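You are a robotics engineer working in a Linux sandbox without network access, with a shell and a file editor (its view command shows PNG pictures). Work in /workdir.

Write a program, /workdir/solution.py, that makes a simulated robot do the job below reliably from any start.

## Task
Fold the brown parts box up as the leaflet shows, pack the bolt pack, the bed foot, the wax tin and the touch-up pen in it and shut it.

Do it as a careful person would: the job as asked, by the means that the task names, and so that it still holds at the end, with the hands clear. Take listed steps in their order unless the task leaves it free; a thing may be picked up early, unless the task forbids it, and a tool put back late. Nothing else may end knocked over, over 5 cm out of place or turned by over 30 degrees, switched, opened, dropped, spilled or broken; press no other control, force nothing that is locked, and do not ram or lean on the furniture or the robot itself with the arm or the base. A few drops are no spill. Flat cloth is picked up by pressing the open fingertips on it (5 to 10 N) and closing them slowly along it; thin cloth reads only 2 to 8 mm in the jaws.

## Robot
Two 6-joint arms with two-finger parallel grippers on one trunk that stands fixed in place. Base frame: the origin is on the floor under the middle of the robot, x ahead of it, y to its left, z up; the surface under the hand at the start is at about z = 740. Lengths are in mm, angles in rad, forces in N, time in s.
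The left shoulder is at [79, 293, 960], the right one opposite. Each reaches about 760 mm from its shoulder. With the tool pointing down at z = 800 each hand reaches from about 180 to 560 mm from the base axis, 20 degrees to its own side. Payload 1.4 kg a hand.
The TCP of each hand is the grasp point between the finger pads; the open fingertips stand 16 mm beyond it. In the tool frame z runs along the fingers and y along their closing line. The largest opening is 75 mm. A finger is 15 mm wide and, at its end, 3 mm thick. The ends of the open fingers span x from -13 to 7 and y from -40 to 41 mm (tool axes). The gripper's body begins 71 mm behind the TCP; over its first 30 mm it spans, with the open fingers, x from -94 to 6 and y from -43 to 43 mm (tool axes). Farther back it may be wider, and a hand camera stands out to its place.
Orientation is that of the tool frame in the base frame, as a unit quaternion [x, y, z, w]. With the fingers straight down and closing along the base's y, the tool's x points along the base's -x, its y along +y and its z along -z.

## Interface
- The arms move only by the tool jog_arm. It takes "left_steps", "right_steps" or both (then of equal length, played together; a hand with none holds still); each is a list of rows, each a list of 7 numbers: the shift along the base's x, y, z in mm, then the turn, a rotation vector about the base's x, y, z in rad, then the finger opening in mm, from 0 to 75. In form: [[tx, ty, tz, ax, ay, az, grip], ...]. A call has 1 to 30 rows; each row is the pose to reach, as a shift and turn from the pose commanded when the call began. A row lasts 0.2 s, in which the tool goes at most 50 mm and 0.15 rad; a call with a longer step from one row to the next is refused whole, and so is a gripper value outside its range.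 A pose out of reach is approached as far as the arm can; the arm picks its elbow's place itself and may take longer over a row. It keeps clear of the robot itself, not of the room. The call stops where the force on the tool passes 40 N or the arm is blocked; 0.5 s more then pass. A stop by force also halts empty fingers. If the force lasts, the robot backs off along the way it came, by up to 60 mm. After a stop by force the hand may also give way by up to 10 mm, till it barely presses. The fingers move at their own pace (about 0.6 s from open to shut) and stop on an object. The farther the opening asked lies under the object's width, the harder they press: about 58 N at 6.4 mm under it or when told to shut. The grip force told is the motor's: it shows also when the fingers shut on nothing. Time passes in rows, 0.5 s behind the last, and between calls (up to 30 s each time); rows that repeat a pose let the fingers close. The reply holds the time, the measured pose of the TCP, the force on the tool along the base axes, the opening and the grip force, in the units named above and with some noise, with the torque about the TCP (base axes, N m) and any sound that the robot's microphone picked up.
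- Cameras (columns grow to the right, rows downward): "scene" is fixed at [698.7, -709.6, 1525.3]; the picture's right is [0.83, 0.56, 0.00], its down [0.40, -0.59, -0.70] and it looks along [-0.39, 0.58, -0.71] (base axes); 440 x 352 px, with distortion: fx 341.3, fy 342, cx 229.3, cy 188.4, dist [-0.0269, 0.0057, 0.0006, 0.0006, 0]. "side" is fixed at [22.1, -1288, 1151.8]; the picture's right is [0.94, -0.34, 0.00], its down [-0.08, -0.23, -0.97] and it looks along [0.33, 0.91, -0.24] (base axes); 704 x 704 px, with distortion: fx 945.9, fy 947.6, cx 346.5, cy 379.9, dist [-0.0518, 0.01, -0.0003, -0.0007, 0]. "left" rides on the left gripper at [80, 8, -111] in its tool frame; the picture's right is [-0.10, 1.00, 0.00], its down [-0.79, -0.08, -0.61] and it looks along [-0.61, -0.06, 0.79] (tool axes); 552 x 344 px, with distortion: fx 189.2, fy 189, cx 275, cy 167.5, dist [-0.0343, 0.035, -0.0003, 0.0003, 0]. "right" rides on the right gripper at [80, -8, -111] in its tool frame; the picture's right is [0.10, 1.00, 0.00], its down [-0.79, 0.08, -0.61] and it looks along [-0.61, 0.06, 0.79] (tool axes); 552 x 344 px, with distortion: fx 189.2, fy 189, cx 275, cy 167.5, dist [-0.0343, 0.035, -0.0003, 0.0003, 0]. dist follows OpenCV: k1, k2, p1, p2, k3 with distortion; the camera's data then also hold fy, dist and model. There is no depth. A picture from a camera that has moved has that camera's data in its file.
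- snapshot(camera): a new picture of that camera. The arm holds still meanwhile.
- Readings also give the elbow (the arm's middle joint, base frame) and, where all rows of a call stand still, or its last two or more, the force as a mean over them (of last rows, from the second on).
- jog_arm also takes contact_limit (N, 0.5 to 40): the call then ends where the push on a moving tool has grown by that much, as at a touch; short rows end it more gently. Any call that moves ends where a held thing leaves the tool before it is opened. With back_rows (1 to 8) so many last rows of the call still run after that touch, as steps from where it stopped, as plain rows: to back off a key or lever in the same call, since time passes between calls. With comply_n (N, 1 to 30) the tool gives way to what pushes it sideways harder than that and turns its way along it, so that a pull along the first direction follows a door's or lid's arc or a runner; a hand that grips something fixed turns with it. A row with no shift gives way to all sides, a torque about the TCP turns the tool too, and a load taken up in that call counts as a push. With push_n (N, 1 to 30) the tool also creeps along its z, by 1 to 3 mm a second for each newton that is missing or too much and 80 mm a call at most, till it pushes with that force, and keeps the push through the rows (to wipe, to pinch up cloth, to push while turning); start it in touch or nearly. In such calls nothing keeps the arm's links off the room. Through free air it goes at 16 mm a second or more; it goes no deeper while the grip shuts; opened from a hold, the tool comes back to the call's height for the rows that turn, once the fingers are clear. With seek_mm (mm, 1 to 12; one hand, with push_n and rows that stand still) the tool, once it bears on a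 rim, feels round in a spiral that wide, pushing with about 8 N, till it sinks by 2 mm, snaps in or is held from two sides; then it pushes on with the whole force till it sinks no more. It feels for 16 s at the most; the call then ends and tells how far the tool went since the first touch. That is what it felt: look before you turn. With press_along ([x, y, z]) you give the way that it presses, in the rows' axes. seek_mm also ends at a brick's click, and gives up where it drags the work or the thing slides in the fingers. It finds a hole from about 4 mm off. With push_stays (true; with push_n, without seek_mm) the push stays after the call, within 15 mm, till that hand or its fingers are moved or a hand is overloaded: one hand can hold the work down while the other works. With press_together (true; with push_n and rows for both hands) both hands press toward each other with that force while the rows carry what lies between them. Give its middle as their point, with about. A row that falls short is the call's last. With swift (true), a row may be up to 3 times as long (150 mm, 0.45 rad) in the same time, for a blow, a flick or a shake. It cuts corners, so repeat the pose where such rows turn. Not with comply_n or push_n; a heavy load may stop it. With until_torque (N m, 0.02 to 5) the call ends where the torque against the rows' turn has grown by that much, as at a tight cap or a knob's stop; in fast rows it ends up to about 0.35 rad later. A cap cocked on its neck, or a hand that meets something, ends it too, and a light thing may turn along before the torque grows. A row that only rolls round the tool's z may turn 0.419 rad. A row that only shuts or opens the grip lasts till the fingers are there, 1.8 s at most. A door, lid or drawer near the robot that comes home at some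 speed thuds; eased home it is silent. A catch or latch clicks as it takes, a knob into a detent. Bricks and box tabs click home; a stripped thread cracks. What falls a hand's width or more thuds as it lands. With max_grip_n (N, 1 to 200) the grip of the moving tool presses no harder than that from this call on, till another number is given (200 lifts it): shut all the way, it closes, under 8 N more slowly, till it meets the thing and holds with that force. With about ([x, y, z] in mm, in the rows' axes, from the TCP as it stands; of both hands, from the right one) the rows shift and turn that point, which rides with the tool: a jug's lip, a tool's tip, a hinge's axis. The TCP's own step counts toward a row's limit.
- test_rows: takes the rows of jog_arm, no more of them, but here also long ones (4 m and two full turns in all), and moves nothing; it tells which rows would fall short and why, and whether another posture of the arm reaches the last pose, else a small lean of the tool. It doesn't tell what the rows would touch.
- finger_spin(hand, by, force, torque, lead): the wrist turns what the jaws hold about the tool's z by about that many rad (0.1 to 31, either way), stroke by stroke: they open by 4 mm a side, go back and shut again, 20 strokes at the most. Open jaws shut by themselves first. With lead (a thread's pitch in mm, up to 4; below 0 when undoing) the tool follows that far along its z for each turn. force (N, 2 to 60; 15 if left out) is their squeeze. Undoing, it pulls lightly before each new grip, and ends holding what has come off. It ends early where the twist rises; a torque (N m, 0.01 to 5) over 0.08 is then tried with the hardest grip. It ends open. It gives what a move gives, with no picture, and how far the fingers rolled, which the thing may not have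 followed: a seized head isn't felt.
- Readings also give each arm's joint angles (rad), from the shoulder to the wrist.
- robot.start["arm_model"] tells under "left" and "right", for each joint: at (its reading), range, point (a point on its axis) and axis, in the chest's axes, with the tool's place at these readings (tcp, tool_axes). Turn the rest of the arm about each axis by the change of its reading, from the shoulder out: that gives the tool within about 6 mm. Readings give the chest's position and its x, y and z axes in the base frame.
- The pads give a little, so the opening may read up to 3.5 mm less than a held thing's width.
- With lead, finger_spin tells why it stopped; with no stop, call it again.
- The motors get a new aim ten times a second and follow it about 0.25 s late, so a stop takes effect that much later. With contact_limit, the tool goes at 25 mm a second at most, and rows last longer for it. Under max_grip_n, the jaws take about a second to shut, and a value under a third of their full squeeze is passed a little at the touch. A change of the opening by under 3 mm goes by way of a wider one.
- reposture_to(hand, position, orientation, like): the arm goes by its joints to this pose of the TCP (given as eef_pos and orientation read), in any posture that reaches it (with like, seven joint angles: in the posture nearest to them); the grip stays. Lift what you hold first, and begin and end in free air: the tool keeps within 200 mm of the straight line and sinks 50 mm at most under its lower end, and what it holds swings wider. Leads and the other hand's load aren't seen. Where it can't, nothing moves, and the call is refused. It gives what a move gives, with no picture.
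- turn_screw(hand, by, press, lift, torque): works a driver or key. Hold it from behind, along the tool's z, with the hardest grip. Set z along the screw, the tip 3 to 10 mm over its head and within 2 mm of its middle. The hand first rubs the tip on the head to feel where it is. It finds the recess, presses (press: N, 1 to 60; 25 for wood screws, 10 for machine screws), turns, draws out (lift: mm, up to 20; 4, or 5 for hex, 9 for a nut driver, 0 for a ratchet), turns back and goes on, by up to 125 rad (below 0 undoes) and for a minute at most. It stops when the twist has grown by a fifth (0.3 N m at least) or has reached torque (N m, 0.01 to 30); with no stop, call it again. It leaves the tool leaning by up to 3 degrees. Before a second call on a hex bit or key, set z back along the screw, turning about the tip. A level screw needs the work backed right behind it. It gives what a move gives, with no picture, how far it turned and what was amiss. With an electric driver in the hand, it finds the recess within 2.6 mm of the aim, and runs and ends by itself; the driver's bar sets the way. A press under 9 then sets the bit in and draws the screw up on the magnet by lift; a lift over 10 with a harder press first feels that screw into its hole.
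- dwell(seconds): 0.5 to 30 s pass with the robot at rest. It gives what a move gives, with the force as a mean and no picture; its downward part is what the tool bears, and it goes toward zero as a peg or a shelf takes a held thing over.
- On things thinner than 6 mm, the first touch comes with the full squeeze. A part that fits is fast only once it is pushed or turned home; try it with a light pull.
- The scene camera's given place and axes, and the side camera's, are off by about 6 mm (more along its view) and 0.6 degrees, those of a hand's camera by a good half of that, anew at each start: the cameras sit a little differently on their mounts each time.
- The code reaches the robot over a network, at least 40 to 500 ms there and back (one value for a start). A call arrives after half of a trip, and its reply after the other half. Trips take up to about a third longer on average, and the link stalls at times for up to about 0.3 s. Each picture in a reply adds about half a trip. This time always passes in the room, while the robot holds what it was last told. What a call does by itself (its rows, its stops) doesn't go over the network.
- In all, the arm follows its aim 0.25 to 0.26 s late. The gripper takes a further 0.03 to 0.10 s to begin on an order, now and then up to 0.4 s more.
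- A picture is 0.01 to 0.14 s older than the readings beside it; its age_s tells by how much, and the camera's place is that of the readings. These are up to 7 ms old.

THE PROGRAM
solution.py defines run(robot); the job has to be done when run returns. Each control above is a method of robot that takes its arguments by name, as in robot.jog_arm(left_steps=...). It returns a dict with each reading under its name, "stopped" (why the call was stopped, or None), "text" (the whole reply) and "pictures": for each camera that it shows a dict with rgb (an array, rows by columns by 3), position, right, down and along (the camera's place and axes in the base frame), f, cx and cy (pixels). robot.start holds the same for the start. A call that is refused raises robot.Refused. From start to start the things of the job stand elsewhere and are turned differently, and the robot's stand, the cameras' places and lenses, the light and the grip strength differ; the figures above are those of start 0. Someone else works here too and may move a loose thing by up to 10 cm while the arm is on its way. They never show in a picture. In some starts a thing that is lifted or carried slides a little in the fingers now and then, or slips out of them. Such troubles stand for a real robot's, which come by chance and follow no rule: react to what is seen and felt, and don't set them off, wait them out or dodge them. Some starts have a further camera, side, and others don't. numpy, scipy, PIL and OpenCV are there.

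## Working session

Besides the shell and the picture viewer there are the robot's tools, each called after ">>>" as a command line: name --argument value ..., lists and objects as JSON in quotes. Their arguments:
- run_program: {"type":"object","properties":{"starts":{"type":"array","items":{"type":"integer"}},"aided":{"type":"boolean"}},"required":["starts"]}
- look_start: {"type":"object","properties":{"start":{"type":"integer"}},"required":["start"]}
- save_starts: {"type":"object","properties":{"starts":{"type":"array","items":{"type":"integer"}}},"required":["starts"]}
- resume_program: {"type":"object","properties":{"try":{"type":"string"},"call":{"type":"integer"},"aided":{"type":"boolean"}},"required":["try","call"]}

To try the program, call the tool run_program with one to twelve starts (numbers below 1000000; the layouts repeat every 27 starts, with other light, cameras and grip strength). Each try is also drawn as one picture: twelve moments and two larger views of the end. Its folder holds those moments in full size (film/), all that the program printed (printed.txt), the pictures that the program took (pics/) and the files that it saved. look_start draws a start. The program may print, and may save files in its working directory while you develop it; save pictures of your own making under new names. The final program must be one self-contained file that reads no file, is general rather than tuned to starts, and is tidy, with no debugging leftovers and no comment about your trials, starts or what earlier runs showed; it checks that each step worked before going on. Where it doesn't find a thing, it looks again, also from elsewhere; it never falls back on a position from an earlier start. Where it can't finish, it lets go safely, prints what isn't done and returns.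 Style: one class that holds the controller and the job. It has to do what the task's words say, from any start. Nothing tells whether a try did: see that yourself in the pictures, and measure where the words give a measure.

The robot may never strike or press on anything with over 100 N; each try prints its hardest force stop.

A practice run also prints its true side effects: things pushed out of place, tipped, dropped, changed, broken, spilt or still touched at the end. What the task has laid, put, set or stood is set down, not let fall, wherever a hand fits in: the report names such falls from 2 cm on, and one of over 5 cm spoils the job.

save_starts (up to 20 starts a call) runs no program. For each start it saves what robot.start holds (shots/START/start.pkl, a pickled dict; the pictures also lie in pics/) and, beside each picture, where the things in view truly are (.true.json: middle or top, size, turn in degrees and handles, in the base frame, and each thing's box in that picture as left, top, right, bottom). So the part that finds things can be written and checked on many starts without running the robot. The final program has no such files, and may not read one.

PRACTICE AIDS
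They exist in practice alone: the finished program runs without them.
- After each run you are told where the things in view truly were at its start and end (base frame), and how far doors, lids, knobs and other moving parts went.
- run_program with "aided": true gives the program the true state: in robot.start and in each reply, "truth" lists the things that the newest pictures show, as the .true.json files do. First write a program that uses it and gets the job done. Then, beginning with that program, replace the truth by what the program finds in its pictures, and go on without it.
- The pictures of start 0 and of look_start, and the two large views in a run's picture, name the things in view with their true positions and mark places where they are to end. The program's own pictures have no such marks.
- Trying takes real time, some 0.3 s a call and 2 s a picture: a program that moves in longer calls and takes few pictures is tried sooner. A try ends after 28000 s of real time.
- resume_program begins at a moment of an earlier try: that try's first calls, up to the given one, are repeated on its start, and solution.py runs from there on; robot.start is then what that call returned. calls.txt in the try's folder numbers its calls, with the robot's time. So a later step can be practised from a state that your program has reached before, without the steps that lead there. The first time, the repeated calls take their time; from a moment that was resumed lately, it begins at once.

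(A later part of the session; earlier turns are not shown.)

>>> run_program --starts '[216,217,218,219,220,221,222,223,228,229,231,233]'

```text
start 216: the program ran to its end; ended at 1457 s after 814 calls; force stops 0; side effects: none; picture: runs/086_start216/film.png
truly, at the start (base frame, mm): brown parts box middle [466.0, -21.0, 741.0], turned 3.0 degrees; bolt pack middle [540.0, -431.0, 751.0], turned -109.0 degrees; brown parts box inside top [466.0, -19.0, 743.0], turned 3.0 degrees; bed foot middle [419.0, -475.0, 751.0], turned 164.0 degrees; wax tin middle [484.0, 426.0, 750.0], turned 46.0 degrees; touch-up pen middle [347.0, 391.0, 749.0], turned 100.0 degrees; brown parts box left back ear middle [344.0, 96.0, 741.0], turned to 0.0 degrees (shut 90.0, open 0.0); brown parts box left lid wing middle [348.0, 217.0, 741.0], turned to 0.0 degrees (shut 90.0, open 0.0); brown parts box back wall middle [461.0, 102.0, 741.0], turned to -0.0 degrees (shut 90.0, open 0.0); brown parts box left side middle [349.0, -26.0, 741.0], turned to 0.0 degrees (shut 90.0, open 0.0); brown parts box left front ear middle [354.0, -148.0, 741.0], turned to -0.0 degrees (shut 90.0, open 0.0); brown parts box lid middle [456.0, 219.0, 741.0], turned to 0.0 degrees (shut 90.0, open 0.0); brown parts box front wall middle [471.0, -143.0, 741.0], turned to -0.0 degrees (shut 90.0, open 0.0); brown parts box wall top middle [473.0, -172.0, 741.0], turned to -0.0 degrees (shut 90.0, open 0.0); brown parts box inner wall middle [474.0, -200.0, 741.0], turned to 0.0 degrees (shut 90.0, open 0.0); brown parts box lid flap middle [451.0, 331.0, 741.0], turned to 0.0 degrees (shut 90.0, open 0.0)
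truly, at the end (base frame, mm): brown parts box middle [393.0, -15.0, 741.0], turned 3.0 degrees; brown parts box wall top middle [397.0, -108.0, 793.0], turned to 81.0 degrees (shut 90.0, open 0.0); brown parts box front wall middle [397.0, -111.0, 767.0], turned to 89.5 degrees (shut 90.0, open 0.0); brown parts box inner wall middle [397.0, -104.0, 768.0], turned to 98.1 degrees (shut 90.0, open 0.0); brown parts box back wall middle [388.0, 82.0, 767.0], turned to 90.4 degrees (shut 90.0, open 0.0); brown parts box lid middle [392.0, -10.0, 789.0], turned to 91.6 degrees (shut 90.0, open 0.0); brown parts box left lid wing middle [305.0, -17.0, 769.0], turned to 88.0 degrees (shut 90.0, open 0.0); brown parts box left side middle [301.0, -19.0, 767.0], turned to 89.5 degrees (shut 90.0, open 0.0); brown parts box right side middle [484.0, -10.0, 767.0], turned to 89.5 degrees (shut 90.0, open 0.0); leaflet middle [706.0, 88.0, 873.0], turned -87.0 degrees
truly, parts that move: brown parts box left back ear turns from 90 (shut) to 0 (open) degrees: 0 at the start, -26.3 to 149.6 on the way, 90 at the end; brown parts box left lid wing turns from 90 (shut) to 0 (open) degrees: 0 at the start, 0 to 145 on the way, 88 at the end; brown parts box back wall turns from 90 (shut) to 0 (open) degrees: -0 at the start, -2.8 to 90.5 on the way, 90.4 at the end; brown parts box left side turns from 90 (shut) to 0 (open) degrees: 0 at the start, -0.2 to 146.9 on the way, 89.5 at the end; brown parts box left front ear turns from 90 (shut) to 0 (open) degrees: -0 at the start, -27.9 to 136.7 on the way, 89.6 at the end; brown parts box lid turns from 90 (shut) to 0 (open) degrees: 0 at the start, -5.1 to 91.6 on the way, 91.6 at the end; brown parts box front wall turns from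 90 (shut) to 0 (open) degrees: -0 at the start, -3 to 90.5 on the way, 89.5 at the end; brown parts box wall top turns from 90 (shut) to 0 (open) degrees: -0 at the start, -0 to 104.4 on the way, 81 at the end
Trouble in packing the bolt pack: the bolt pack has moved.

start 217: the program ran to its end; ended at 1699 s after 914 calls; force stops 0; side effects: none; picture: runs/086_start217/film.png
truly, at the start (base frame, mm): brown parts box middle [531.0, -17.0, 741.0], turned 28.0 degrees; bolt pack middle [497.0, -391.0, 751.0], turned -147.0 degrees; brown parts box inside top [531.0, -15.0, 743.0], turned 28.0 degrees; bed foot middle [743.0, -221.0, 751.0], turned -111.0 degrees; wax tin middle [528.0, 456.0, 750.0], turned 70.0 degrees; touch-up pen middle [390.0, 360.0, 749.0], turned 94.0 degrees; brown parts box left lid wing middle [323.0, 148.0, 741.0], turned to 0.0 degrees (shut 90.0, open 0.0); brown parts box lid middle [420.0, 195.0, 741.0], turned to 0.0 degrees (shut 90.0, open 0.0); brown parts box lid flap middle [367.0, 294.0, 741.0], turned to 0.0 degrees (shut 90.0, open 0.0); brown parts box left back ear middle [371.0, 36.0, 741.0], turned to 0.0 degrees (shut 90.0, open 0.0); brown parts box back wall middle [474.0, 91.0, 741.0], turned to -0.0 degrees (shut 90.0, open 0.0); brown parts box right lid wing middle [513.0, 248.0, 741.0], turned to 0.0 degrees (shut 90.0, open 0.0); brown parts box right back ear middle [578.0, 145.0, 741.0], turned to 0.0 degrees (shut 90.0, open 0.0); brown parts box left side middle [428.0, -72.0, 741.0], turned to 0.0 degrees (shut 90.0, open 0.0); brown parts box right side middle [635.0, 38.0, 741.0], turned to 0.0 degrees (shut 90.0, open 0.0); brown parts box left front ear middle [485.0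, -180.0, 741.0], turned to -0.0 degrees (shut 90.0, open 0.0)
truly, at the end (base frame, mm): brown parts box middle [398.0, -18.0, 741.0], turned 2.0 degrees; brown parts box wall top middle [400.0, -111.0, 793.0], turned to 79.4 degrees (shut 90.0, open 0.0); brown parts box front wall middle [400.0, -114.0, 767.0], turned to 89.5 degrees (shut 90.0, open 0.0); brown parts box inner wall middle [400.0, -107.0, 769.0], turned to 99.6 degrees (shut 90.0, open 0.0); brown parts box back wall middle [395.0, 79.0, 767.0], turned to 90.5 degrees (shut 90.0, open 0.0); brown parts box lid middle [398.0, -13.0, 789.0], turned to 91.6 degrees (shut 90.0, open 0.0); brown parts box left lid wing middle [310.0, -18.0, 769.0], turned to 87.9 degrees (shut 90.0, open 0.0); brown parts box left side middle [306.0, -20.0, 767.0], turned to 89.5 degrees (shut 90.0, open 0.0); brown parts box right side middle [489.0, -15.0, 767.0], turned to 89.9 degrees (shut 90.0, open 0.0)
truly, parts that move: brown parts box left lid wing turns from 90 (shut) to 0 (open) degrees: 0 at the start, 0 to 137.5 on the way, 87.9 at the end; brown parts box lid turns from 90 (shut) to 0 (open) degrees: 0 at the start, -3.9 to 91.6 on the way, 91.6 at the end; brown parts box lid flap turns from 90 (shut) to 0 (open) degrees: 0 at the start, 0 to 143.1 on the way, 88.7 at the end; brown parts box left back ear turns from 90 (shut) to 0 (open) degrees: 0 at the start, -25.7 to 149.5 on the way, 90 at the end; brown parts box back wall turns from 90 (shut) to 0 (open) degrees: -0 at the start, -2.9 to 90.5 on the way, 90.5 at the end; brown parts box right lid wing turns from 90 (shut) to 0 (open) degrees: 0 at the start, 0 to 147.5 on the way, 88 at the end; brown parts box right back ear turns from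 90 (shut) to 0 (open) degrees: 0 at the start, -38.9 to 152 on the way, 90 at the end; brown parts box left side turns from 90 (shut) to 0 (open) degrees: 0 at the start, -0.1 to 146.7 on the way, 89.5 at the end

start 218: the program ran to its end; ended at 1690 s after 840 calls; force stops 0; side effects: none; picture: runs/086_start218/film.png
truly, at the start (base frame, mm): brown parts box middle [494.0, -125.0, 741.0], turned 15.0 degrees; bolt pack middle [472.0, -486.0, 751.0], turned 157.0 degrees; brown parts box inside top [493.0, -123.0, 743.0], turned 15.0 degrees; bed foot middle [326.0, -283.0, 751.0], turned -158.0 degrees; wax tin middle [566.0, 278.0, 750.0], turned -16.0 degrees; touch-up pen middle [409.0, 302.0, 749.0], turned 92.0 degrees; brown parts box left side middle [381.0, -155.0, 741.0], turned to 0.0 degrees (shut 90.0, open 0.0); brown parts box left front ear middle [413.0, -273.0, 741.0], turned to -0.0 degrees (shut 90.0, open 0.0); brown parts box left back ear middle [349.0, -37.0, 741.0], turned to 0.0 degrees (shut 90.0, open 0.0); brown parts box front wall middle [526.0, -243.0, 741.0], turned to -0.0 degrees (shut 90.0, open 0.0); brown parts box wall top middle [533.0, -271.0, 741.0], turned to -0.0 degrees (shut 90.0, open 0.0); brown parts box inner wall middle [540.0, -298.0, 741.0], turned to 0.0 degrees (shut 90.0, open 0.0); brown parts box back wall middle [462.0, -7.0, 741.0], turned to -0.0 degrees (shut 90.0, open 0.0); brown parts box lid flap middle [403.0, 215.0, 741.0], turned to 0.0 degrees (shut 90.0, open 0.0); brown parts box right side middle [607.0, -94.0, 741.0], turned to 0.0 degrees (shut 90.0, open 0.0); brown parts box left lid wing middle [328.0, 82.0, 741.0], turned to 0.0 degrees (shut 90.0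, open 0.0)
truly, at the end (base frame, mm): brown parts box middle [397.0, -27.0, 741.0], turned 3.0 degrees; brown parts box wall top middle [403.0, -120.0, 793.0], turned to 79.5 degrees (shut 90.0, open 0.0); brown parts box front wall middle [403.0, -124.0, 767.0], turned to 89.5 degrees (shut 90.0, open 0.0); brown parts box inner wall middle [403.0, -116.0, 769.0], turned to 99.6 degrees (shut 90.0, open 0.0); brown parts box back wall middle [391.0, 69.0, 767.0], turned to 90.5 degrees (shut 90.0, open 0.0); brown parts box lid middle [397.0, -22.0, 789.0], turned to 91.6 degrees (shut 90.0, open 0.0); brown parts box left lid wing middle [309.0, -30.0, 769.0], turned to 88.0 degrees (shut 90.0, open 0.0); brown parts box left side middle [306.0, -32.0, 767.0], turned to 89.5 degrees (shut 90.0, open 0.0); brown parts box right side middle [489.0, -21.0, 767.0], turned to 89.5 degrees (shut 90.0, open 0.0)
truly, parts that move: brown parts box left side turns from 90 (shut) to 0 (open) degrees: 0 at the start, -0.1 to 146.6 on the way, 89.5 at the end; brown parts box left front ear turns from 90 (shut) to 0 (open) degrees: -0 at the start, -26.9 to 137.2 on the way, 89.6 at the end; brown parts box left back ear turns from 90 (shut) to 0 (open) degrees: 0 at the start, -25.2 to 150.1 on the way, 90 at the end; brown parts box front wall turns from 90 (shut) to 0 (open) degrees: -0 at the start, -3.5 to 90.5 on the way, 89.5 at the end; brown parts box wall top turns from 90 (shut) to 0 (open) degrees: -0 at the start, -0 to 106.5 on the way, 79.5 at the end; brown parts box inner wall turns from 90 (shut) to 0 (open) degrees: 0 at the start, 0 to 110.2 on the way, 99.6 at the end; brown parts box back wall turns from 90 (shut) to 0 (open) degrees: -0 at the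 start, -3.1 to 90.5 on the way, 90.5 at the end; brown parts box lid flap turns from 90 (shut) to 0 (open) degrees: 0 at the start, 0 to 147.6 on the way, 88.7 at the end
Trouble in putting the wax tin aside: the wax tin has moved.

start 219: the program ran to its end; ended at 1454 s after 826 calls; force stops 0; side effects: none; picture: runs/086_start219/film.png
truly, at the start (base frame, mm): brown parts box middle [546.0, -4.0, 741.0], turned 12.0 degrees; bolt pack middle [398.0, -280.0, 751.0], turned -3.0 degrees; brown parts box inside top [546.0, -2.0, 743.0], turned 12.0 degrees; bed foot middle [539.0, -370.0, 751.0], turned -142.0 degrees; wax tin middle [470.0, 543.0, 750.0], turned -66.0 degrees; touch-up pen middle [446.0, 433.0, 749.0], turned 118.0 degrees; brown parts box left lid wing middle [392.0, 212.0, 741.0], turned to 0.0 degrees (shut 90.0, open 0.0); brown parts box lid middle [497.0, 231.0, 741.0], turned to 0.0 degrees (shut 90.0, open 0.0); brown parts box left back ear middle [407.0, 92.0, 741.0], turned to 0.0 degrees (shut 90.0, open 0.0); brown parts box lid flap middle [474.0, 341.0, 741.0], turned to 0.0 degrees (shut 90.0, open 0.0); brown parts box back wall middle [521.0, 116.0, 741.0], turned to -0.0 degrees (shut 90.0, open 0.0); brown parts box left side middle [432.0, -28.0, 741.0], turned to 0.0 degrees (shut 90.0, open 0.0); brown parts box left front ear middle [457.0, -148.0, 741.0], turned to -0.0 degrees (shut 90.0, open 0.0); brown parts box right lid wing middle [602.0, 256.0, 741.0], turned to 0.0 degrees (shut 90.0, open 0.0); brown parts box right back ear middle [636.0, 139.0, 741.0], turned to 0.0 degrees (shut 90.0, open 0.0); brown parts box front wall middle [571.0, -123.0, 741.0], turned to -0.0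 degrees (shut 90.0, open 0.0)
truly, at the end (base frame, mm): brown parts box middle [396.0, -22.0, 741.0], turned 3.0 degrees; brown parts box wall top middle [402.0, -116.0, 793.0], turned to 80.2 degrees (shut 90.0, open 0.0); brown parts box front wall middle [402.0, -119.0, 767.0], turned to 89.5 degrees (shut 90.0, open 0.0); brown parts box inner wall middle [401.0, -112.0, 769.0], turned to 98.9 degrees (shut 90.0, open 0.0); brown parts box back wall middle [390.0, 74.0, 767.0], turned to 90.5 degrees (shut 90.0, open 0.0); brown parts box lid middle [396.0, -18.0, 789.0], turned to 91.6 degrees (shut 90.0, open 0.0); brown parts box left lid wing middle [308.0, -26.0, 769.0], turned to 88.0 degrees (shut 90.0, open 0.0); brown parts box left side middle [305.0, -28.0, 767.0], turned to 89.5 degrees (shut 90.0, open 0.0); brown parts box right lid wing middle [484.0, -15.0, 769.0], turned to 88.0 degrees (shut 90.0, open 0.0); brown parts box right side middle [488.0, -17.0, 767.0], turned to 89.5 degrees (shut 90.0, open 0.0)
truly, parts that move: brown parts box left lid wing turns from 90 (shut) to 0 (open) degrees: 0 at the start, 0 to 137.6 on the way, 88 at the end; brown parts box lid turns from 90 (shut) to 0 (open) degrees: 0 at the start, -2.3 to 91.6 on the way, 91.6 at the end; brown parts box left back ear turns from 90 (shut) to 0 (open) degrees: 0 at the start, -26.4 to 149.6 on the way, 90 at the end; brown parts box lid flap turns from 90 (shut) to 0 (open) degrees: 0 at the start, 0 to 144.6 on the way, 88.8 at the end; brown parts box back wall turns from 90 (shut) to 0 (open) degrees: -0 at the start, -2.9 to 90.6 on the way, 90.5 at the end; brown parts box left side turns from 90 (shut) to 0 (open) degrees: 0 at the start, -0.1 to 147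 on the way, 89.5 at the end; brown parts box left front ear turns from 90 (shut) to 0 (open) degrees: -0 at the start, -27.9 to 137.3 on the way, 89.6 at the end; brown parts box right lid wing turns from 90 (shut) to 0 (open) degrees: 0 at the start, 0 to 147.4 on the way, 88 at the end
Trouble in putting the bed foot aside: the bed foot has moved.

start 220: the program ran to its end; ended at 1552 s after 951 calls; force stops 2, the hardest at 40 N; side effects: none; picture: runs/086_start220/film.png
truly, at the start (base frame, mm): brown parts box middle [484.0, -69.0, 741.0], turned 28.0 degrees; bolt pack middle [361.0, -354.0, 751.0], turned 169.0 degrees; brown parts box inside top [483.0, -68.0, 743.0], turned 28.0 degrees; bed foot middle [636.0, -308.0, 751.0], turned 143.0 degrees; wax tin middle [659.0, 95.0, 750.0], turned 94.0 degrees; touch-up pen middle [525.0, 301.0, 749.0], turned 93.0 degrees; brown parts box left side middle [380.0, -124.0, 741.0], turned to 0.0 degrees (shut 90.0, open 0.0); brown parts box left front ear middle [438.0, -232.0, 741.0], turned to -0.0 degrees (shut 90.0, open 0.0); brown parts box left back ear middle [323.0, -17.0, 741.0], turned to 0.0 degrees (shut 90.0, open 0.0); brown parts box front wall middle [541.0, -178.0, 741.0], turned to -0.0 degrees (shut 90.0, open 0.0); brown parts box wall top middle [554.0, -203.0, 741.0], turned to -0.0 degrees (shut 90.0, open 0.0); brown parts box inner wall middle [568.0, -228.0, 741.0], turned to 0.0 degrees (shut 90.0, open 0.0); brown parts box back wall middle [426.0, 39.0, 741.0], turned to -0.0 degrees (shut 90.0, open 0.0); brown parts box lid flap middle [319.0, 241.0, 741.0], turned to 0.0 degrees (shut 90.0, open 0.0); brown parts box left lid wing middle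 [275.0, 95.0, 741.0], turned to 0.0 degrees (shut 90.0, open 0.0); brown parts box right side middle [587.0, -15.0, 741.0], turned to 0.0 degrees (shut 90.0, open 0.0)
truly, at the end (base frame, mm): brown parts box wall top middle [406.0, -121.0, 793.0], turned to 82.0 degrees (shut 90.0, open 0.0); brown parts box front wall middle [406.0, -124.0, 767.0], turned to 89.5 degrees (shut 90.0, open 0.0); brown parts box inner wall middle [406.0, -117.0, 768.0], turned to 97.1 degrees (shut 90.0, open 0.0); brown parts box back wall middle [388.0, 69.0, 767.0], turned to 90.5 degrees (shut 90.0, open 0.0); brown parts box lid middle [397.0, -23.0, 789.0], turned to 91.6 degrees (shut 90.0, open 0.0); brown parts box left lid wing middle [310.0, -34.0, 769.0], turned to 88.0 degrees (shut 90.0, open 0.0); brown parts box left side middle [306.0, -36.0, 767.0], turned to 89.5 degrees (shut 90.0, open 0.0); brown parts box right side middle [488.0, -19.0, 767.0], turned to 89.7 degrees (shut 90.0, open 0.0)
truly, parts that move: brown parts box left side turns from 90 (shut) to 0 (open) degrees: 0 at the start, -0.1 to 145.3 on the way, 89.5 at the end; brown parts box left front ear turns from 90 (shut) to 0 (open) degrees: -0 at the start, -23.8 to 137.7 on the way, 89.6 at the end; brown parts box left back ear turns from 90 (shut) to 0 (open) degrees: 0 at the start, -21.7 to 150 on the way, 90 at the end; brown parts box front wall turns from 90 (shut) to 0 (open) degrees: -0 at the start, -2.4 to 90.5 on the way, 89.5 at the end; brown parts box wall top turns from 90 (shut) to 0 (open) degrees: -0 at the start, -0 to 102.8 on the way, 82 at the end; brown parts box inner wall turns from 90 (shut) to 0 (open) degrees: 0 at the start, 0 to 99.8 on the way, 97.1 at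 the end; brown parts box back wall turns from 90 (shut) to 0 (open) degrees: -0 at the start, -2.8 to 90.5 on the way, 90.5 at the end; brown parts box lid flap turns from 90 (shut) to 0 (open) degrees: 0 at the start, 0 to 144.4 on the way, 88.7 at the end
Trouble in lifting the front ear-: a hand met something.
Trouble in sliding the box: a hand met something.

start 221: the program ran to its end; ended at 1766 s after 1037 calls; force stops 0; side effects: none; picture: runs/086_start221/film.png
truly, at the start (base frame, mm): brown parts box middle [477.0, -34.0, 741.0], turned 13.0 degrees; bolt pack middle [362.0, -337.0, 751.0], turned -41.0 degrees; brown parts box inside top [477.0, -32.0, 743.0], turned 13.0 degrees; bed foot middle [517.0, -426.0, 751.0], turned -96.0 degrees; wax tin middle [611.0, 311.0, 750.0], turned -150.0 degrees; touch-up pen middle [507.0, 395.0, 749.0], turned 85.0 degrees; brown parts box lid flap middle [396.0, 308.0, 741.0], turned to 0.0 degrees (shut 90.0, open 0.0); brown parts box left side middle [363.0, -61.0, 741.0], turned to 0.0 degrees (shut 90.0, open 0.0); brown parts box left front ear middle [392.0, -180.0, 741.0], turned to -0.0 degrees (shut 90.0, open 0.0); brown parts box left back ear middle [335.0, 58.0, 741.0], turned to 0.0 degrees (shut 90.0, open 0.0); brown parts box front wall middle [505.0, -153.0, 741.0], turned to -0.0 degrees (shut 90.0, open 0.0); brown parts box lid middle [422.0, 199.0, 741.0], turned to 0.0 degrees (shut 90.0, open 0.0); brown parts box wall top middle [512.0, -181.0, 741.0], turned to -0.0 degrees (shut 90.0, open 0.0); brown parts box back wall middle [449.0, 85.0, 741.0], turned to -0.0 degrees (shut 90.0, open 0.0); brown parts box left lid wing middle [317.0, 178.0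, 741.0], turned to 0.0 degrees (shut 90.0, open 0.0); brown parts box right lid wing middle [525.0, 227.0, 741.0], turned to 0.0 degrees (shut 90.0, open 0.0)
truly, at the end (base frame, mm): brown parts box middle [488.0, -291.0, 741.0], turned 26.0 degrees; bolt pack middle [529.0, -269.0, 754.0], turned 116.0 degrees; brown parts box inside top [487.0, -290.0, 743.0], turned 26.0 degrees; bed foot middle [457.0, -337.0, 754.0], turned 25.0 degrees; wax tin middle [420.0, -275.0, 753.0], turned -66.0 degrees; touch-up pen middle [486.0, -284.0, 752.0], turned 26.0 degrees; brown parts box left lid wing middle [335.0, -189.0, 870.0], turned to 75.8 degrees (shut 90.0, open 0.0); brown parts box lid flap middle [401.0, -114.0, 951.0], turned to 85.6 degrees (shut 90.0, open 0.0); brown parts box lid middle [411.0, -134.0, 859.0], turned to 19.9 degrees (shut 90.0, open 0.0); brown parts box left back ear middle [390.0, -235.0, 768.0], turned to 89.8 degrees (shut 90.0, open 0.0); brown parts box right lid wing middle [497.0, -110.0, 871.0], turned to 87.4 degrees (shut 90.0, open 0.0); brown parts box left side middle [405.0, -332.0, 767.0], turned to 88.7 degrees (shut 90.0, open 0.0); brown parts box back wall middle [437.0, -188.0, 759.0], turned to 43.4 degrees (shut 90.0, open 0.0); brown parts box right back ear middle [503.0, -178.0, 767.0], turned to 85.8 degrees (shut 90.0, open 0.0); brown parts box wall top middle [529.0, -375.0, 793.0], turned to 80.0 degrees (shut 90.0, open 0.0); brown parts box right side middle [570.0, -251.0, 767.0], turned to 89.2 degrees (shut 90.0, open 0.0)
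truly, parts that move: brown parts box lid flap turns from 90 (shut) to 0 (open) degrees: 0 at the start, 0 to 143.9 on the way, 85.6 at the end; brown parts box left side turns from 90 (shut) to 0 (open) degrees: 0 at the start, -0.1 to 146.3 on the way, 88.7 at the end; brown parts box left front ear turns from 90 (shut) to 0 (open) degrees: -0 at the start, -26.9 to 137.4 on the way, 89.6 at the end; brown parts box left back ear turns from 90 (shut) to 0 (open) degrees: 0 at the start, -24.5 to 150.1 on the way, 89.8 at the end; brown parts box front wall turns from 90 (shut) to 0 (open) degrees: -0 at the start, -18.3 to 90.5 on the way, 89.5 at the end; brown parts box lid turns from 90 (shut) to 0 (open) degrees: 0 at the start, -2.4 to 40.8 on the way, 19.9 at the end; brown parts box wall top turns from 90 (shut) to 0 (open) degrees: -0 at the start, -0 to 98.7 on the way, 80 at the end; brown parts box back wall turns from 90 (shut) to 0 (open) degrees: -0 at the start, -2.9 to 90.6 on the way, 43.4 at the end
Trouble in packing the wax tin: the wax tin has moved.
Trouble in shutting the lid: the right hand cannot reach far enough.
Gave up (shutting the lid). Not done: shutting the lid.

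start 222: the program ran to its end; ended at 1950 s after 897 calls; force stops 0; side effects: none; picture: runs/086_start222/film.png
truly, at the start (base frame, mm): brown parts box middle [506.0, 59.0, 741.0], turned 168.0 degrees; bolt pack middle [592.0, -433.0, 751.0], turned -99.0 degrees; brown parts box inside top [506.0, 57.0, 743.0], turned 168.0 degrees; bed foot middle [360.0, -356.0, 751.0], turned -140.0 degrees; wax tin middle [599.0, 379.0, 750.0], turned -69.0 degrees; touch-up pen middle [385.0, 341.0, 749.0], turned 127.0 degrees; brown parts box right side middle [391.0, 84.0, 741.0], turned to 0.0 degrees (shut 90.0, open 0.0); brown parts box right front ear middle [418.0, 204.0, 741.0], turned to -0.0 degrees (shut 90.0, open 0.0); brown parts box right back ear middle [366.0, -35.0, 741.0], turned to 0.0 degrees (shut 90.0, open 0.0); brown parts box lid flap middle [431.0, -285.0, 741.0], turned to 0.0 degrees (shut 90.0, open 0.0); brown parts box front wall middle [532.0, 179.0, 741.0], turned to -0.0 degrees (shut 90.0, open 0.0); brown parts box wall top middle [538.0, 207.0, 741.0], turned to -0.0 degrees (shut 90.0, open 0.0); brown parts box inner wall middle [544.0, 235.0, 741.0], turned to 0.0 degrees (shut 90.0, open 0.0); brown parts box back wall middle [480.0, -60.0, 741.0], turned to -0.0 degrees (shut 90.0, open 0.0); brown parts box right lid wing middle [350.0, -155.0, 741.0], turned to 0.0 degrees (shut 90.0, open 0.0); brown parts box lid middle [455.0, -175.0, 741.0], turned to 0.0 degrees (shut 90.0, open 0.0)
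truly, at the end (base frame, mm): brown parts box middle [392.0, 20.0, 741.0], turned 176.0 degrees; brown parts box wall top middle [398.0, 113.0, 793.0], turned to 80.6 degrees (shut 90.0, open 0.0); brown parts box front wall middle [398.0, 116.0, 767.0], turned to 89.5 degrees (shut 90.0, open 0.0); brown parts box inner wall middle [398.0, 109.0, 768.0], turned to 98.5 degrees (shut 90.0, open 0.0); brown parts box back wall middle [386.0, -77.0, 767.0], turned to 90.5 degrees (shut 90.0, open 0.0); brown parts box lid middle [392.0, 15.0, 789.0], turned to 91.6 degrees (shut 90.0, open 0.0); brown parts box right lid wing middle [304.0, 23.0, 769.0], turned to 88.0 degrees (shut 90.0, open 0.0); brown parts box right side middle [301.0, 26.0, 767.0], turned to 89.5 degrees (shut 90.0, open 0.0); brown parts box left side middle [484.0, 14.0, 767.0], turned to 89.7 degrees (shut 90.0, open 0.0)
truly, parts that move: brown parts box right side turns from 90 (shut) to 0 (open) degrees: 0 at the start, -0.2 to 147.3 on the way, 89.5 at the end; brown parts box right front ear turns from 90 (shut) to 0 (open) degrees: -0 at the start, -27.9 to 137.4 on the way, 89.6 at the end; brown parts box right back ear turns from 90 (shut) to 0 (open) degrees: 0 at the start, -27.5 to 150.1 on the way, 90 at the end; brown parts box lid flap turns from 90 (shut) to 0 (open) degrees: 0 at the start, 0 to 149 on the way, 88.8 at the end; brown parts box front wall turns from 90 (shut) to 0 (open) degrees: -0 at the start, -4.8 to 90.5 on the way, 89.5 at the end; brown parts box wall top turns from 90 (shut) to 0 (open) degrees: -0 at the start, -0 to 104.9 on the way, 80.6 at the end; brown parts box inner wall turns from 90 (shut) to 0 (open) degrees: 0 at the start, 0 to 111.9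 on the way, 98.5 at the end; brown parts box back wall turns from 90 (shut) to 0 (open) degrees: -0 at the start, -2.9 to 90.5 on the way, 90.5 at the end

start 223: the program ran to its end; ended at 1472 s after 868 calls; force stops 0; side effects: none; picture: runs/086_start223/film.png
truly, at the start (base frame, mm): brown parts box middle [510.0, -180.0, 741.0], turned -12.0 degrees; bolt pack middle [777.0, -364.0, 751.0], turned 168.0 degrees; brown parts box inside top [511.0, -179.0, 743.0], turned -12.0 degrees; bed foot middle [554.0, -534.0, 751.0], turned -45.0 degrees; wax tin middle [598.0, 286.0, 750.0], turned 89.0 degrees; touch-up pen middle [492.0, 261.0, 749.0], turned 84.0 degrees; brown parts box left front ear middle [369.0, -275.0, 741.0], turned to -0.0 degrees (shut 90.0, open 0.0); brown parts box left side middle [396.0, -155.0, 741.0], turned to 0.0 degrees (shut 90.0, open 0.0); brown parts box front wall middle [484.0, -300.0, 741.0], turned to -0.0 degrees (shut 90.0, open 0.0); brown parts box wall top middle [478.0, -328.0, 741.0], turned to -0.0 degrees (shut 90.0, open 0.0); brown parts box inner wall middle [471.0, -356.0, 741.0], turned to 0.0 degrees (shut 90.0, open 0.0); brown parts box left back ear middle [422.0, -36.0, 741.0], turned to 0.0 degrees (shut 90.0, open 0.0); brown parts box back wall middle [537.0, -61.0, 741.0], turned to -0.0 degrees (shut 90.0, open 0.0); brown parts box right front ear middle [598.0, -325.0, 741.0], turned to -0.0 degrees (shut 90.0, open 0.0); brown parts box right side middle [625.0, -206.0, 741.0], turned to 0.0 degrees (shut 90.0, open 0.0); brown parts box right back ear middle [651.0, -87.0, 741.0], turned to 0.0 degrees (shut 90.0, open 0.0)
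truly, at the end (base frame, mm): brown parts box middle [421.0, -20.0, 741.0], turned 5.0 degrees; brown parts box wall top middle [429.0, -113.0, 793.0], turned to 78.1 degrees (shut 90.0, open 0.0); brown parts box front wall middle [429.0, -117.0, 767.0], turned to 89.6 degrees (shut 90.0, open 0.0); brown parts box inner wall middle [429.0, -110.0, 769.0], turned to 101.0 degrees (shut 90.0, open 0.0); brown parts box back wall middle [413.0, 76.0, 767.0], turned to 90.5 degrees (shut 90.0, open 0.0); brown parts box left side middle [330.0, -28.0, 767.0], turned to 89.5 degrees (shut 90.0, open 0.0); brown parts box left lid wing middle [334.0, -26.0, 769.0], turned to 88.0 degrees (shut 90.0, open 0.0); brown parts box lid middle [421.0, -16.0, 789.0], turned to 91.6 degrees (shut 90.0, open 0.0); brown parts box right side middle [513.0, -12.0, 767.0], turned to 89.5 degrees (shut 90.0, open 0.0)
truly, parts that move: brown parts box left front ear turns from 90 (shut) to 0 (open) degrees: -0 at the start, -18.7 to 137.3 on the way, 89.6 at the end; brown parts box left side turns from 90 (shut) to 0 (open) degrees: 0 at the start, -0.3 to 143 on the way, 89.5 at the end; brown parts box front wall turns from 90 (shut) to 0 (open) degrees: -0 at the start, -4.7 to 90.5 on the way, 89.6 at the end; brown parts box wall top turns from 90 (shut) to 0 (open) degrees: -0 at the start, -0 to 97 on the way, 78.1 at the end; brown parts box inner wall turns from 90 (shut) to 0 (open) degrees: 0 at the start, 0 to 111.3 on the way, 101 at the end; brown parts box left back ear turns from 90 (shut) to 0 (open) degrees: 0 at the start, -14.7 to 150.6 on the way, 91 at the end; brown parts box back wall turns from 90 (shut) to 0 (open) degrees: -0 at the start, -2.8 to 90.5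 on the way, 90.5 at the end; brown parts box right front ear turns from 90 (shut) to 0 (open) degrees: -0 at the start, -42.1 to 137.9 on the way, 89.6 at the end
Trouble in packing the bed foot: an item slipped from the fingers.

start 228: the program ran to its end; ended at 1401 s after 848 calls; force stops 0; side effects: none; picture: runs/086_start228/film.png
truly, at the start (base frame, mm): brown parts box middle [401.0, -129.0, 741.0], turned -6.0 degrees; bolt pack middle [381.0, -455.0, 751.0], turned -88.0 degrees; brown parts box inside top [401.0, -127.0, 743.0], turned -6.0 degrees; bed foot middle [504.0, -456.0, 751.0], turned 14.0 degrees; wax tin middle [473.0, 306.0, 750.0], turned 84.0 degrees; touch-up pen middle [280.0, 379.0, 749.0], turned 120.0 degrees; brown parts box left back ear middle [298.0, 5.0, 741.0], turned to 0.0 degrees (shut 90.0, open 0.0); brown parts box left lid wing middle [321.0, 124.0, 741.0], turned to 0.0 degrees (shut 90.0, open 0.0); brown parts box left front ear middle [271.0, -238.0, 741.0], turned to -0.0 degrees (shut 90.0, open 0.0); brown parts box front wall middle [387.0, -250.0, 741.0], turned to -0.0 degrees (shut 90.0, open 0.0); brown parts box wall top middle [384.0, -279.0, 741.0], turned to -0.0 degrees (shut 90.0, open 0.0); brown parts box inner wall middle [381.0, -307.0, 741.0], turned to 0.0 degrees (shut 90.0, open 0.0); brown parts box lid middle [427.0, 109.0, 741.0], turned to 0.0 degrees (shut 90.0, open 0.0); brown parts box left side middle [284.0, -116.0, 741.0], turned to 0.0 degrees (shut 90.0, open 0.0); brown parts box back wall middle [414.0, -7.0, 741.0], turned to -0.0 degrees (shut 90.0, open 0.0); brown parts box right front ear middle [504.0, -263.0, 741.0], turned to -0.0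 degrees (shut 90.0, open 0.0)
truly, at the end (base frame, mm): brown parts box middle [391.0, -18.0, 741.0], turned 3.0 degrees; brown parts box wall top middle [396.0, -111.0, 793.0], turned to 79.8 degrees (shut 90.0, open 0.0); brown parts box front wall middle [396.0, -114.0, 767.0], turned to 89.5 degrees (shut 90.0, open 0.0); brown parts box inner wall middle [396.0, -107.0, 769.0], turned to 99.3 degrees (shut 90.0, open 0.0); brown parts box back wall middle [386.0, 78.0, 767.0], turned to 90.5 degrees (shut 90.0, open 0.0); brown parts box lid middle [391.0, -13.0, 789.0], turned to 91.6 degrees (shut 90.0, open 0.0); brown parts box left lid wing middle [303.0, -21.0, 769.0], turned to 88.0 degrees (shut 90.0, open 0.0); brown parts box left side middle [299.0, -23.0, 767.0], turned to 89.5 degrees (shut 90.0, open 0.0); brown parts box right lid wing middle [478.0, -11.0, 769.0], turned to 88.0 degrees (shut 90.0, open 0.0); brown parts box right side middle [482.0, -13.0, 767.0], turned to 89.5 degrees (shut 90.0, open 0.0); leaflet middle [714.0, -19.0, 873.0], turned -81.0 degrees
truly, parts that move: brown parts box left back ear turns from 90 (shut) to 0 (open) degrees: 0 at the start, -25.7 to 149.8 on the way, 90 at the end; brown parts box left lid wing turns from 90 (shut) to 0 (open) degrees: 0 at the start, 0 to 141.9 on the way, 88 at the end; brown parts box left front ear turns from 90 (shut) to 0 (open) degrees: -0 at the start, -27.9 to 137.2 on the way, 89.6 at the end; brown parts box front wall turns from 90 (shut) to 0 (open) degrees: -0 at the start, -3.2 to 90.5 on the way, 89.5 at the end; brown parts box wall top turns from 90 (shut) to 0 (open) degrees: -0 at the start, -0 to 97.4 on the way, 79.8 at the end; brown parts box inner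 wall turns from 90 (shut) to 0 (open) degrees: 0 at the start, 0 to 110.9 on the way, 99.3 at the end; brown parts box lid turns from 90 (shut) to 0 (open) degrees: 0 at the start, -5.3 to 91.6 on the way, 91.6 at the end; brown parts box left side turns from 90 (shut) to 0 (open) degrees: 0 at the start, -0.1 to 146.7 on the way, 89.5 at the end

start 229: the program ran to its end; ended at 1951 s after 1078 calls; force stops 0; side effects: none; picture: runs/086_start229/film.png
truly, at the start (base frame, mm): brown parts box middle [497.0, -41.0, 741.0], turned -26.0 degrees; bolt pack middle [521.0, -368.0, 751.0], turned -1.0 degrees; brown parts box inside top [498.0, -39.0, 743.0], turned -26.0 degrees; bed foot middle [401.0, -446.0, 751.0], turned -60.0 degrees; wax tin middle [371.0, 194.0, 750.0], turned -58.0 degrees; touch-up pen middle [371.0, 299.0, 749.0], turned 131.0 degrees; brown parts box inner wall middle [417.0, -202.0, 741.0], turned to 0.0 degrees (shut 90.0, open 0.0); brown parts box wall top middle [430.0, -176.0, 741.0], turned to -0.0 degrees (shut 90.0, open 0.0); brown parts box left front ear middle [338.0, -99.0, 741.0], turned to -0.0 degrees (shut 90.0, open 0.0); brown parts box front wall middle [443.0, -150.0, 741.0], turned to -0.0 degrees (shut 90.0, open 0.0); brown parts box left side middle [392.0, 11.0, 741.0], turned to 0.0 degrees (shut 90.0, open 0.0); brown parts box left back ear middle [446.0, 120.0, 741.0], turned to 0.0 degrees (shut 90.0, open 0.0); brown parts box right front ear middle [547.0, -202.0, 741.0], turned to -0.0 degrees (shut 90.0, open 0.0); brown parts box back wall middle [551.0, 69.0, 741.0], turned to -0.0 degrees (shut 90.0, open 0.0); brown parts box left lid wing middle [508.0, 224.0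, 741.0], turned to 0.0 degrees (shut 90.0, open 0.0); brown parts box right side middle [602.0, -93.0, 741.0], turned to 0.0 degrees (shut 90.0, open 0.0)
truly, at the end (base frame, mm): brown parts box middle [468.0, -340.0, 741.0], turned 17.0 degrees; bolt pack middle [510.0, -316.0, 754.0], turned -74.0 degrees; brown parts box inside top [467.0, -338.0, 743.0], turned 17.0 degrees; bed foot middle [430.0, -379.0, 754.0], turned 15.0 degrees; wax tin middle [406.0, -304.0, 753.0], turned 67.0 degrees; touch-up pen middle [465.0, -328.0, 752.0], turned 15.0 degrees; brown parts box left lid wing middle [335.0, -223.0, 865.0], turned to 69.5 degrees (shut 90.0, open 0.0); brown parts box lid flap middle [418.0, -173.0, 952.0], turned to 84.3 degrees (shut 90.0, open 0.0); brown parts box lid middle [420.0, -180.0, 856.0], turned to 41.4 degrees (shut 90.0, open 0.0); brown parts box left back ear middle [380.0, -267.0, 768.0], turned to 88.1 degrees (shut 90.0, open 0.0); brown parts box left side middle [379.0, -366.0, 767.0], turned to 88.8 degrees (shut 90.0, open 0.0); brown parts box right lid wing middle [511.0, -172.0, 865.0], turned to 84.5 degrees (shut 90.0, open 0.0); brown parts box back wall middle [434.0, -226.0, 755.0], turned to 31.8 degrees (shut 90.0, open 0.0); brown parts box right back ear middle [501.0, -229.0, 768.0], turned to 83.2 degrees (shut 90.0, open 0.0); brown parts box wall top middle [494.0, -429.0, 793.0], turned to 78.8 degrees (shut 90.0, open 0.0); brown parts box inner wall middle [493.0, -425.0, 769.0], turned to 100.2 degrees (shut 90.0, open 0.0)
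truly, parts that move: brown parts box inner wall turns from 90 (shut) to 0 (open) degrees: 0 at the start, 0 to 110.6 on the way, 100.2 at the end; brown parts box wall top turns from 90 (shut) to 0 (open) degrees: -0 at the start, -0 to 97 on the way, 78.8 at the end; brown parts box left front ear turns from 90 (shut) to 0 (open) degrees: -0 at the start, -27.7 to 137.4 on the way, 89.6 at the end; brown parts box front wall turns from 90 (shut) to 0 (open) degrees: -0 at the start, -16.2 to 90.5 on the way, 89.6 at the end; brown parts box left side turns from 90 (shut) to 0 (open) degrees: 0 at the start, -0.6 to 146.6 on the way, 88.8 at the end; brown parts box left back ear turns from 90 (shut) to 0 (open) degrees: 0 at the start, -25.5 to 149.6 on the way, 88.1 at the end; brown parts box right front ear turns from 90 (shut) to 0 (open) degrees: -0 at the start, -40.5 to 137.5 on the way, 89.6 at the end; brown parts box back wall turns from 90 (shut) to 0 (open) degrees: -0 at the start, -2.8 to 70.9 on the way, 31.8 at the end
Trouble in shutting the lid: the right hand cannot reach far enough.
Gave up (shutting the lid). Not done: shutting the lid.

start 231: the program ran to its end; ended at 1997 s after 1169 calls; force stops 0; side effects: none; picture: runs/086_start231/film.png
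truly, at the start (base frame, mm): brown parts box middle [464.0, -139.0, 741.0], turned -4.0 degrees; bolt pack middle [629.0, -333.0, 751.0], turned -19.0 degrees; brown parts box inside top [464.0, -137.0, 743.0], turned -4.0 degrees; bed foot middle [448.0, -510.0, 751.0], turned 169.0 degrees; wax tin middle [312.0, 259.0, 750.0], turned -12.0 degrees; touch-up pen middle [438.0, 349.0, 749.0], turned 116.0 degrees; brown parts box left lid wing middle [375.0, 111.0, 741.0], turned to 0.0 degrees (shut 90.0, open 0.0); brown parts box left back ear middle [356.0, -9.0, 741.0], turned to 0.0 degrees (shut 90.0, open 0.0); brown parts box left front ear middle [338.0, -252.0, 741.0], turned to -0.0 degrees (shut 90.0, open 0.0); brown parts box lid middle [482.0, 100.0, 741.0], turned to 0.0 degrees (shut 90.0, open 0.0); brown parts box back wall middle [473.0, -17.0, 741.0], turned to -0.0 degrees (shut 90.0, open 0.0); brown parts box left side middle [347.0, -130.0, 741.0], turned to 0.0 degrees (shut 90.0, open 0.0); brown parts box front wall middle [454.0, -261.0, 741.0], turned to -0.0 degrees (shut 90.0, open 0.0); brown parts box wall top middle [452.0, -290.0, 741.0], turned to -0.0 degrees (shut 90.0, open 0.0); brown parts box inner wall middle [450.0, -318.0, 741.0], turned to 0.0 degrees (shut 90.0, open 0.0); brown parts box lid flap middle [490.0, 212.0, 741.0], turned to 0.0 degrees (shut 90.0, open 0.0)
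truly, at the end (base frame, mm): brown parts box middle [454.0, -320.0, 741.0], turned 17.0 degrees; bolt pack middle [497.0, -303.0, 754.0], turned 105.0 degrees; brown parts box inside top [453.0, -319.0, 743.0], turned 17.0 degrees; bed foot middle [417.0, -360.0, 754.0], turned -73.0 degrees; wax tin middle [394.0, -288.0, 753.0], turned -176.0 degrees; touch-up pen middle [452.0, -306.0, 752.0], turned 16.0 degrees; brown parts box left lid wing middle [324.0, -212.0, 868.0], turned to 75.3 degrees (shut 90.0, open 0.0); brown parts box lid flap middle [406.0, -165.0, 956.0], turned to 84.9 degrees (shut 90.0, open 0.0); brown parts box lid middle [406.0, -167.0, 860.0], turned to 39.9 degrees (shut 90.0, open 0.0); brown parts box left back ear middle [365.0, -249.0, 768.0], turned to 88.2 degrees (shut 90.0, open 0.0); brown parts box left side middle [366.0, -348.0, 767.0], turned to 88.7 degrees (shut 90.0, open 0.0); brown parts box back wall middle [419.0, -208.0, 757.0], turned to 36.0 degrees (shut 90.0, open 0.0); brown parts box right lid wing middle [496.0, -159.0, 869.0], turned to 85.9 degrees (shut 90.0, open 0.0); brown parts box wall top middle [482.0, -410.0, 793.0], turned to 80.5 degrees (shut 90.0, open 0.0); brown parts box right back ear middle [486.0, -210.0, 768.0], turned to 84.3 degrees (shut 90.0, open 0.0); brown parts box inner wall middle [481.0, -406.0, 769.0], turned to 98.5 degrees (shut 90.0, open 0.0)
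truly, parts that move: brown parts box left lid wing turns from 90 (shut) to 0 (open) degrees: 0 at the start, 0 to 142.6 on the way, 75.3 at the end; brown parts box left back ear turns from 90 (shut) to 0 (open) degrees: 0 at the start, -27.8 to 149.3 on the way, 88.2 at the end; brown parts box left front ear turns from 90 (shut) to 0 (open) degrees: -0 at the start, -28.4 to 137.4 on the way, 89.6 at the end; brown parts box lid turns from 90 (shut) to 0 (open) degrees: 0 at the start, -5.2 to 84.4 on the way, 39.9 at the end; brown parts box back wall turns from 90 (shut) to 0 (open) degrees: -0 at the start, -2.9 to 73.1 on the way, 36 at the end; brown parts box left side turns from 90 (shut) to 0 (open) degrees: 0 at the start, -0.1 to 147.9 on the way, 88.7 at the end; brown parts box front wall turns from 90 (shut) to 0 (open) degrees: -0 at the start, -2 to 90.5 on the way, 89.5 at the end; brown parts box wall top turns from 90 (shut) to 0 (open) degrees: -0 at the start, -0 to 102.7 on the way, 80.5 at the end
Trouble in raising the front wall: a hand met something.
Trouble in raising the front wall: a hand met something.
Trouble in shutting the lid: the right hand cannot reach far enough.
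Gave up (shutting the lid). Not done: shutting the lid.

start 233: the program ran to its end; ended at 1827 s after 1091 calls; force stops 0; side effects: none; picture: runs/086_start233/film.png
truly, at the start (base frame, mm): brown parts box middle [319.0, -80.0, 741.0], turned 0.0 degrees; bolt pack middle [261.0, -455.0, 751.0], turned -179.0 degrees; brown parts box inside top [319.0, -79.0, 743.0], turned 0.0 degrees; bed foot middle [555.0, -230.0, 751.0], turned -174.0 degrees; wax tin middle [555.0, 91.0, 750.0], turned -40.0 degrees; touch-up pen middle [295.0, 347.0, 749.0], turned 89.0 degrees; brown parts box front wall middle [320.0, -203.0, 741.0], turned to -0.0 degrees (shut 90.0, open 0.0); brown parts box wall top middle [320.0, -232.0, 741.0], turned to -0.0 degrees (shut 90.0, open 0.0); brown parts box inner wall middle [320.0, -260.0, 741.0], turned to 0.0 degrees (shut 90.0, open 0.0); brown parts box right front ear middle [437.0, -202.0, 741.0], turned to -0.0 degrees (shut 90.0, open 0.0); brown parts box left front ear middle [203.0, -203.0, 741.0], turned to -0.0 degrees (shut 90.0, open 0.0); brown parts box right side middle [436.0, -80.0, 741.0], turned to 0.0 degrees (shut 90.0, open 0.0); brown parts box left side middle [202.0, -81.0, 741.0], turned to 0.0 degrees (shut 90.0, open 0.0); brown parts box lid flap middle [317.0, 271.0, 741.0], turned to 0.0 degrees (shut 90.0, open 0.0); brown parts box back wall middle [318.0, 42.0, 741.0], turned to -0.0 degrees (shut 90.0, open 0.0); brown parts box right back ear middle [435.0, 42.0, 741.0], turned to 0.0 degrees (shut 90.0, open 0.0)
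truly, at the end (base frame, mm): brown parts box middle [488.0, -341.0, 741.0], turned 24.0 degrees; bolt pack middle [526.0, -315.0, 754.0], turned -67.0 degrees; brown parts box inside top [487.0, -339.0, 743.0], turned 24.0 degrees; bed foot middle [456.0, -385.0, 754.0], turned -66.0 degrees; wax tin middle [427.0, -313.0, 753.0], turned -167.0 degrees; touch-up pen middle [484.0, -330.0, 752.0], turned 23.0 degrees; brown parts box left lid wing middle [330.0, -214.0, 858.0], turned to 74.4 degrees (shut 90.0, open 0.0); brown parts box lid flap middle [393.0, -130.0, 930.0], turned to 88.2 degrees (shut 90.0, open 0.0); brown parts box lid middle [409.0, -164.0, 844.0], turned to 19.4 degrees (shut 90.0, open 0.0); brown parts box left back ear middle [392.0, -282.0, 768.0], turned to 89.7 degrees (shut 90.0, open 0.0); brown parts box left side middle [404.0, -378.0, 767.0], turned to 88.7 degrees (shut 90.0, open 0.0); brown parts box back wall middle [440.0, -233.0, 756.0], turned to 34.1 degrees (shut 90.0, open 0.0); brown parts box right lid wing middle [495.0, -141.0, 858.0], turned to 87.6 degrees (shut 90.0, open 0.0); brown parts box right back ear middle [507.0, -228.0, 767.0], turned to 85.5 degrees (shut 90.0, open 0.0); brown parts box wall top middle [526.0, -426.0, 793.0], turned to 80.3 degrees (shut 90.0, open 0.0); brown parts box inner wall middle [525.0, -423.0, 769.0], turned to 98.8 degrees (shut 90.0, open 0.0)
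truly, parts that move: brown parts box front wall turns from 90 (shut) to 0 (open) degrees: -0 at the start, -3.4 to 90.5 on the way, 89.5 at the end; brown parts box wall top turns from 90 (shut) to 0 (open) degrees: -0 at the start, -0 to 97.6 on the way, 80.3 at the end; brown parts box inner wall turns from 90 (shut) to 0 (open) degrees: 0 at the start, 0 to 111.4 on the way, 98.8 at the end; brown parts box right front ear turns from 90 (shut) to 0 (open) degrees: -0 at the start, -42.6 to 137.9 on the way, 89.6 at the end; brown parts box left front ear turns from 90 (shut) to 0 (open) degrees: -0 at the start, -27.9 to 137 on the way, 89.6 at the end; brown parts box right side turns from 90 (shut) to 0 (open) degrees: 0 at the start, -0.2 to 151.3 on the way, 89.9 at the end; brown parts box left side turns from 90 (shut) to 0 (open) degrees: 0 at the start, -0.1 to 147 on the way, 88.7 at the end; brown parts box lid flap turns from 90 (shut) to 0 (open) degrees: 0 at the start, 0 to 146.7 on the way, 88.2 at the end
Trouble in shutting the lid: the right hand cannot reach far enough.
Trouble in sliding the box: the box is no longer where it was.
Trouble in sliding the box: the box is no longer where it was.
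Trouble in sliding the box: the box is no longer where it was.
Trouble in sliding the box: the box is no longer where it was.
Trouble in sliding the box: the box is no longer where it was.
Trouble in sliding the box: the box is no longer where it was.
Gave up (shutting the lid). Not done: shutting the lid.
```

```bash
cd /workdir; cat raw.py; ls runs/086_start221 | head; tail -5 runs/086_start221/calls.txt | cut -c1-200; grep -n "dwell" runs/086_start221/calls.txt | tail -8| cut -c1-100;  ls runs/086_start221/pics | tail -130 | grep png | tr '\n' ' '
```

```text
# raw.py 78.116:698,703 78.131:750 -> v/a.png
from util import *
ims=[]
for a in sys.argv[1:]:
    run,ns=a.split(':'); F=picfiles(rdir(run))
    for n in map(int,ns.split(',')):
        k=min(F,key=lambda m:abs(m-n)); im=cv2.resize(cv2.imread(F[k])[...,::-1].copy(),(552,344)); cv2.putText(im,f'{run} {k}',(5,20),0,.6,(255,0,0),2); ims.append(im)
sheet(ims,min(3,len(ims)))
calls.txt
film
film.png
pics
printed.txt
solution.py
1033 1700.6 s snapshot
1034 1731.4 s jog_arm
1035 1734.6 s jog_arm
1036 1765.4 s jog_arm
1037 1766.3 s jog_arm
537:537 860.2 s dwell
572:572 936.8 s dwell
606:606 1006.1 s dwell
666:666 1097.7 s dwell
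907:907 1418.0 s dwell
912:912 1445.6 s dwell
979:979 1581.1 s dwell
984:984 1608.5 s dwell
818_left.png 819_right.png 821_left.png 839_scene.png 840_side.png 841_left.png 842_right.png 843_scene.png 844_side.png 845_left.png 846_right.png 847_scene.png 848_side.png 849_left.png 850_right.png 852_left.png 853_scene.png 854_side.png 855_scene.png 856_side.png 857_left.png 858_right.png 860_left.png 879_scene.png 880_side.png 881_left.png 882_right.png 885_scene.png 886_side.png 887_left.png 888_right.png 893_right.png 914_scene.png 915_side.png 916_left.png 917_right.png 923_scene.png 924_side.png 925_left.png 926_right.png 932_scene.png 933_side.png 934_left.png 935_right.png 941_scene.png 942_side.png 943_left.png 944_right.png 953_scene.png 954_side.png 955_left.png 956_right.png 959_scene.png 960_side.png 961_left.png 962_right.png 966_right.png 984_scene.png 985_side.png 986_left.png 987_right.png 994_scene.png 995_side.png 996_left.png 997_right.png 
```

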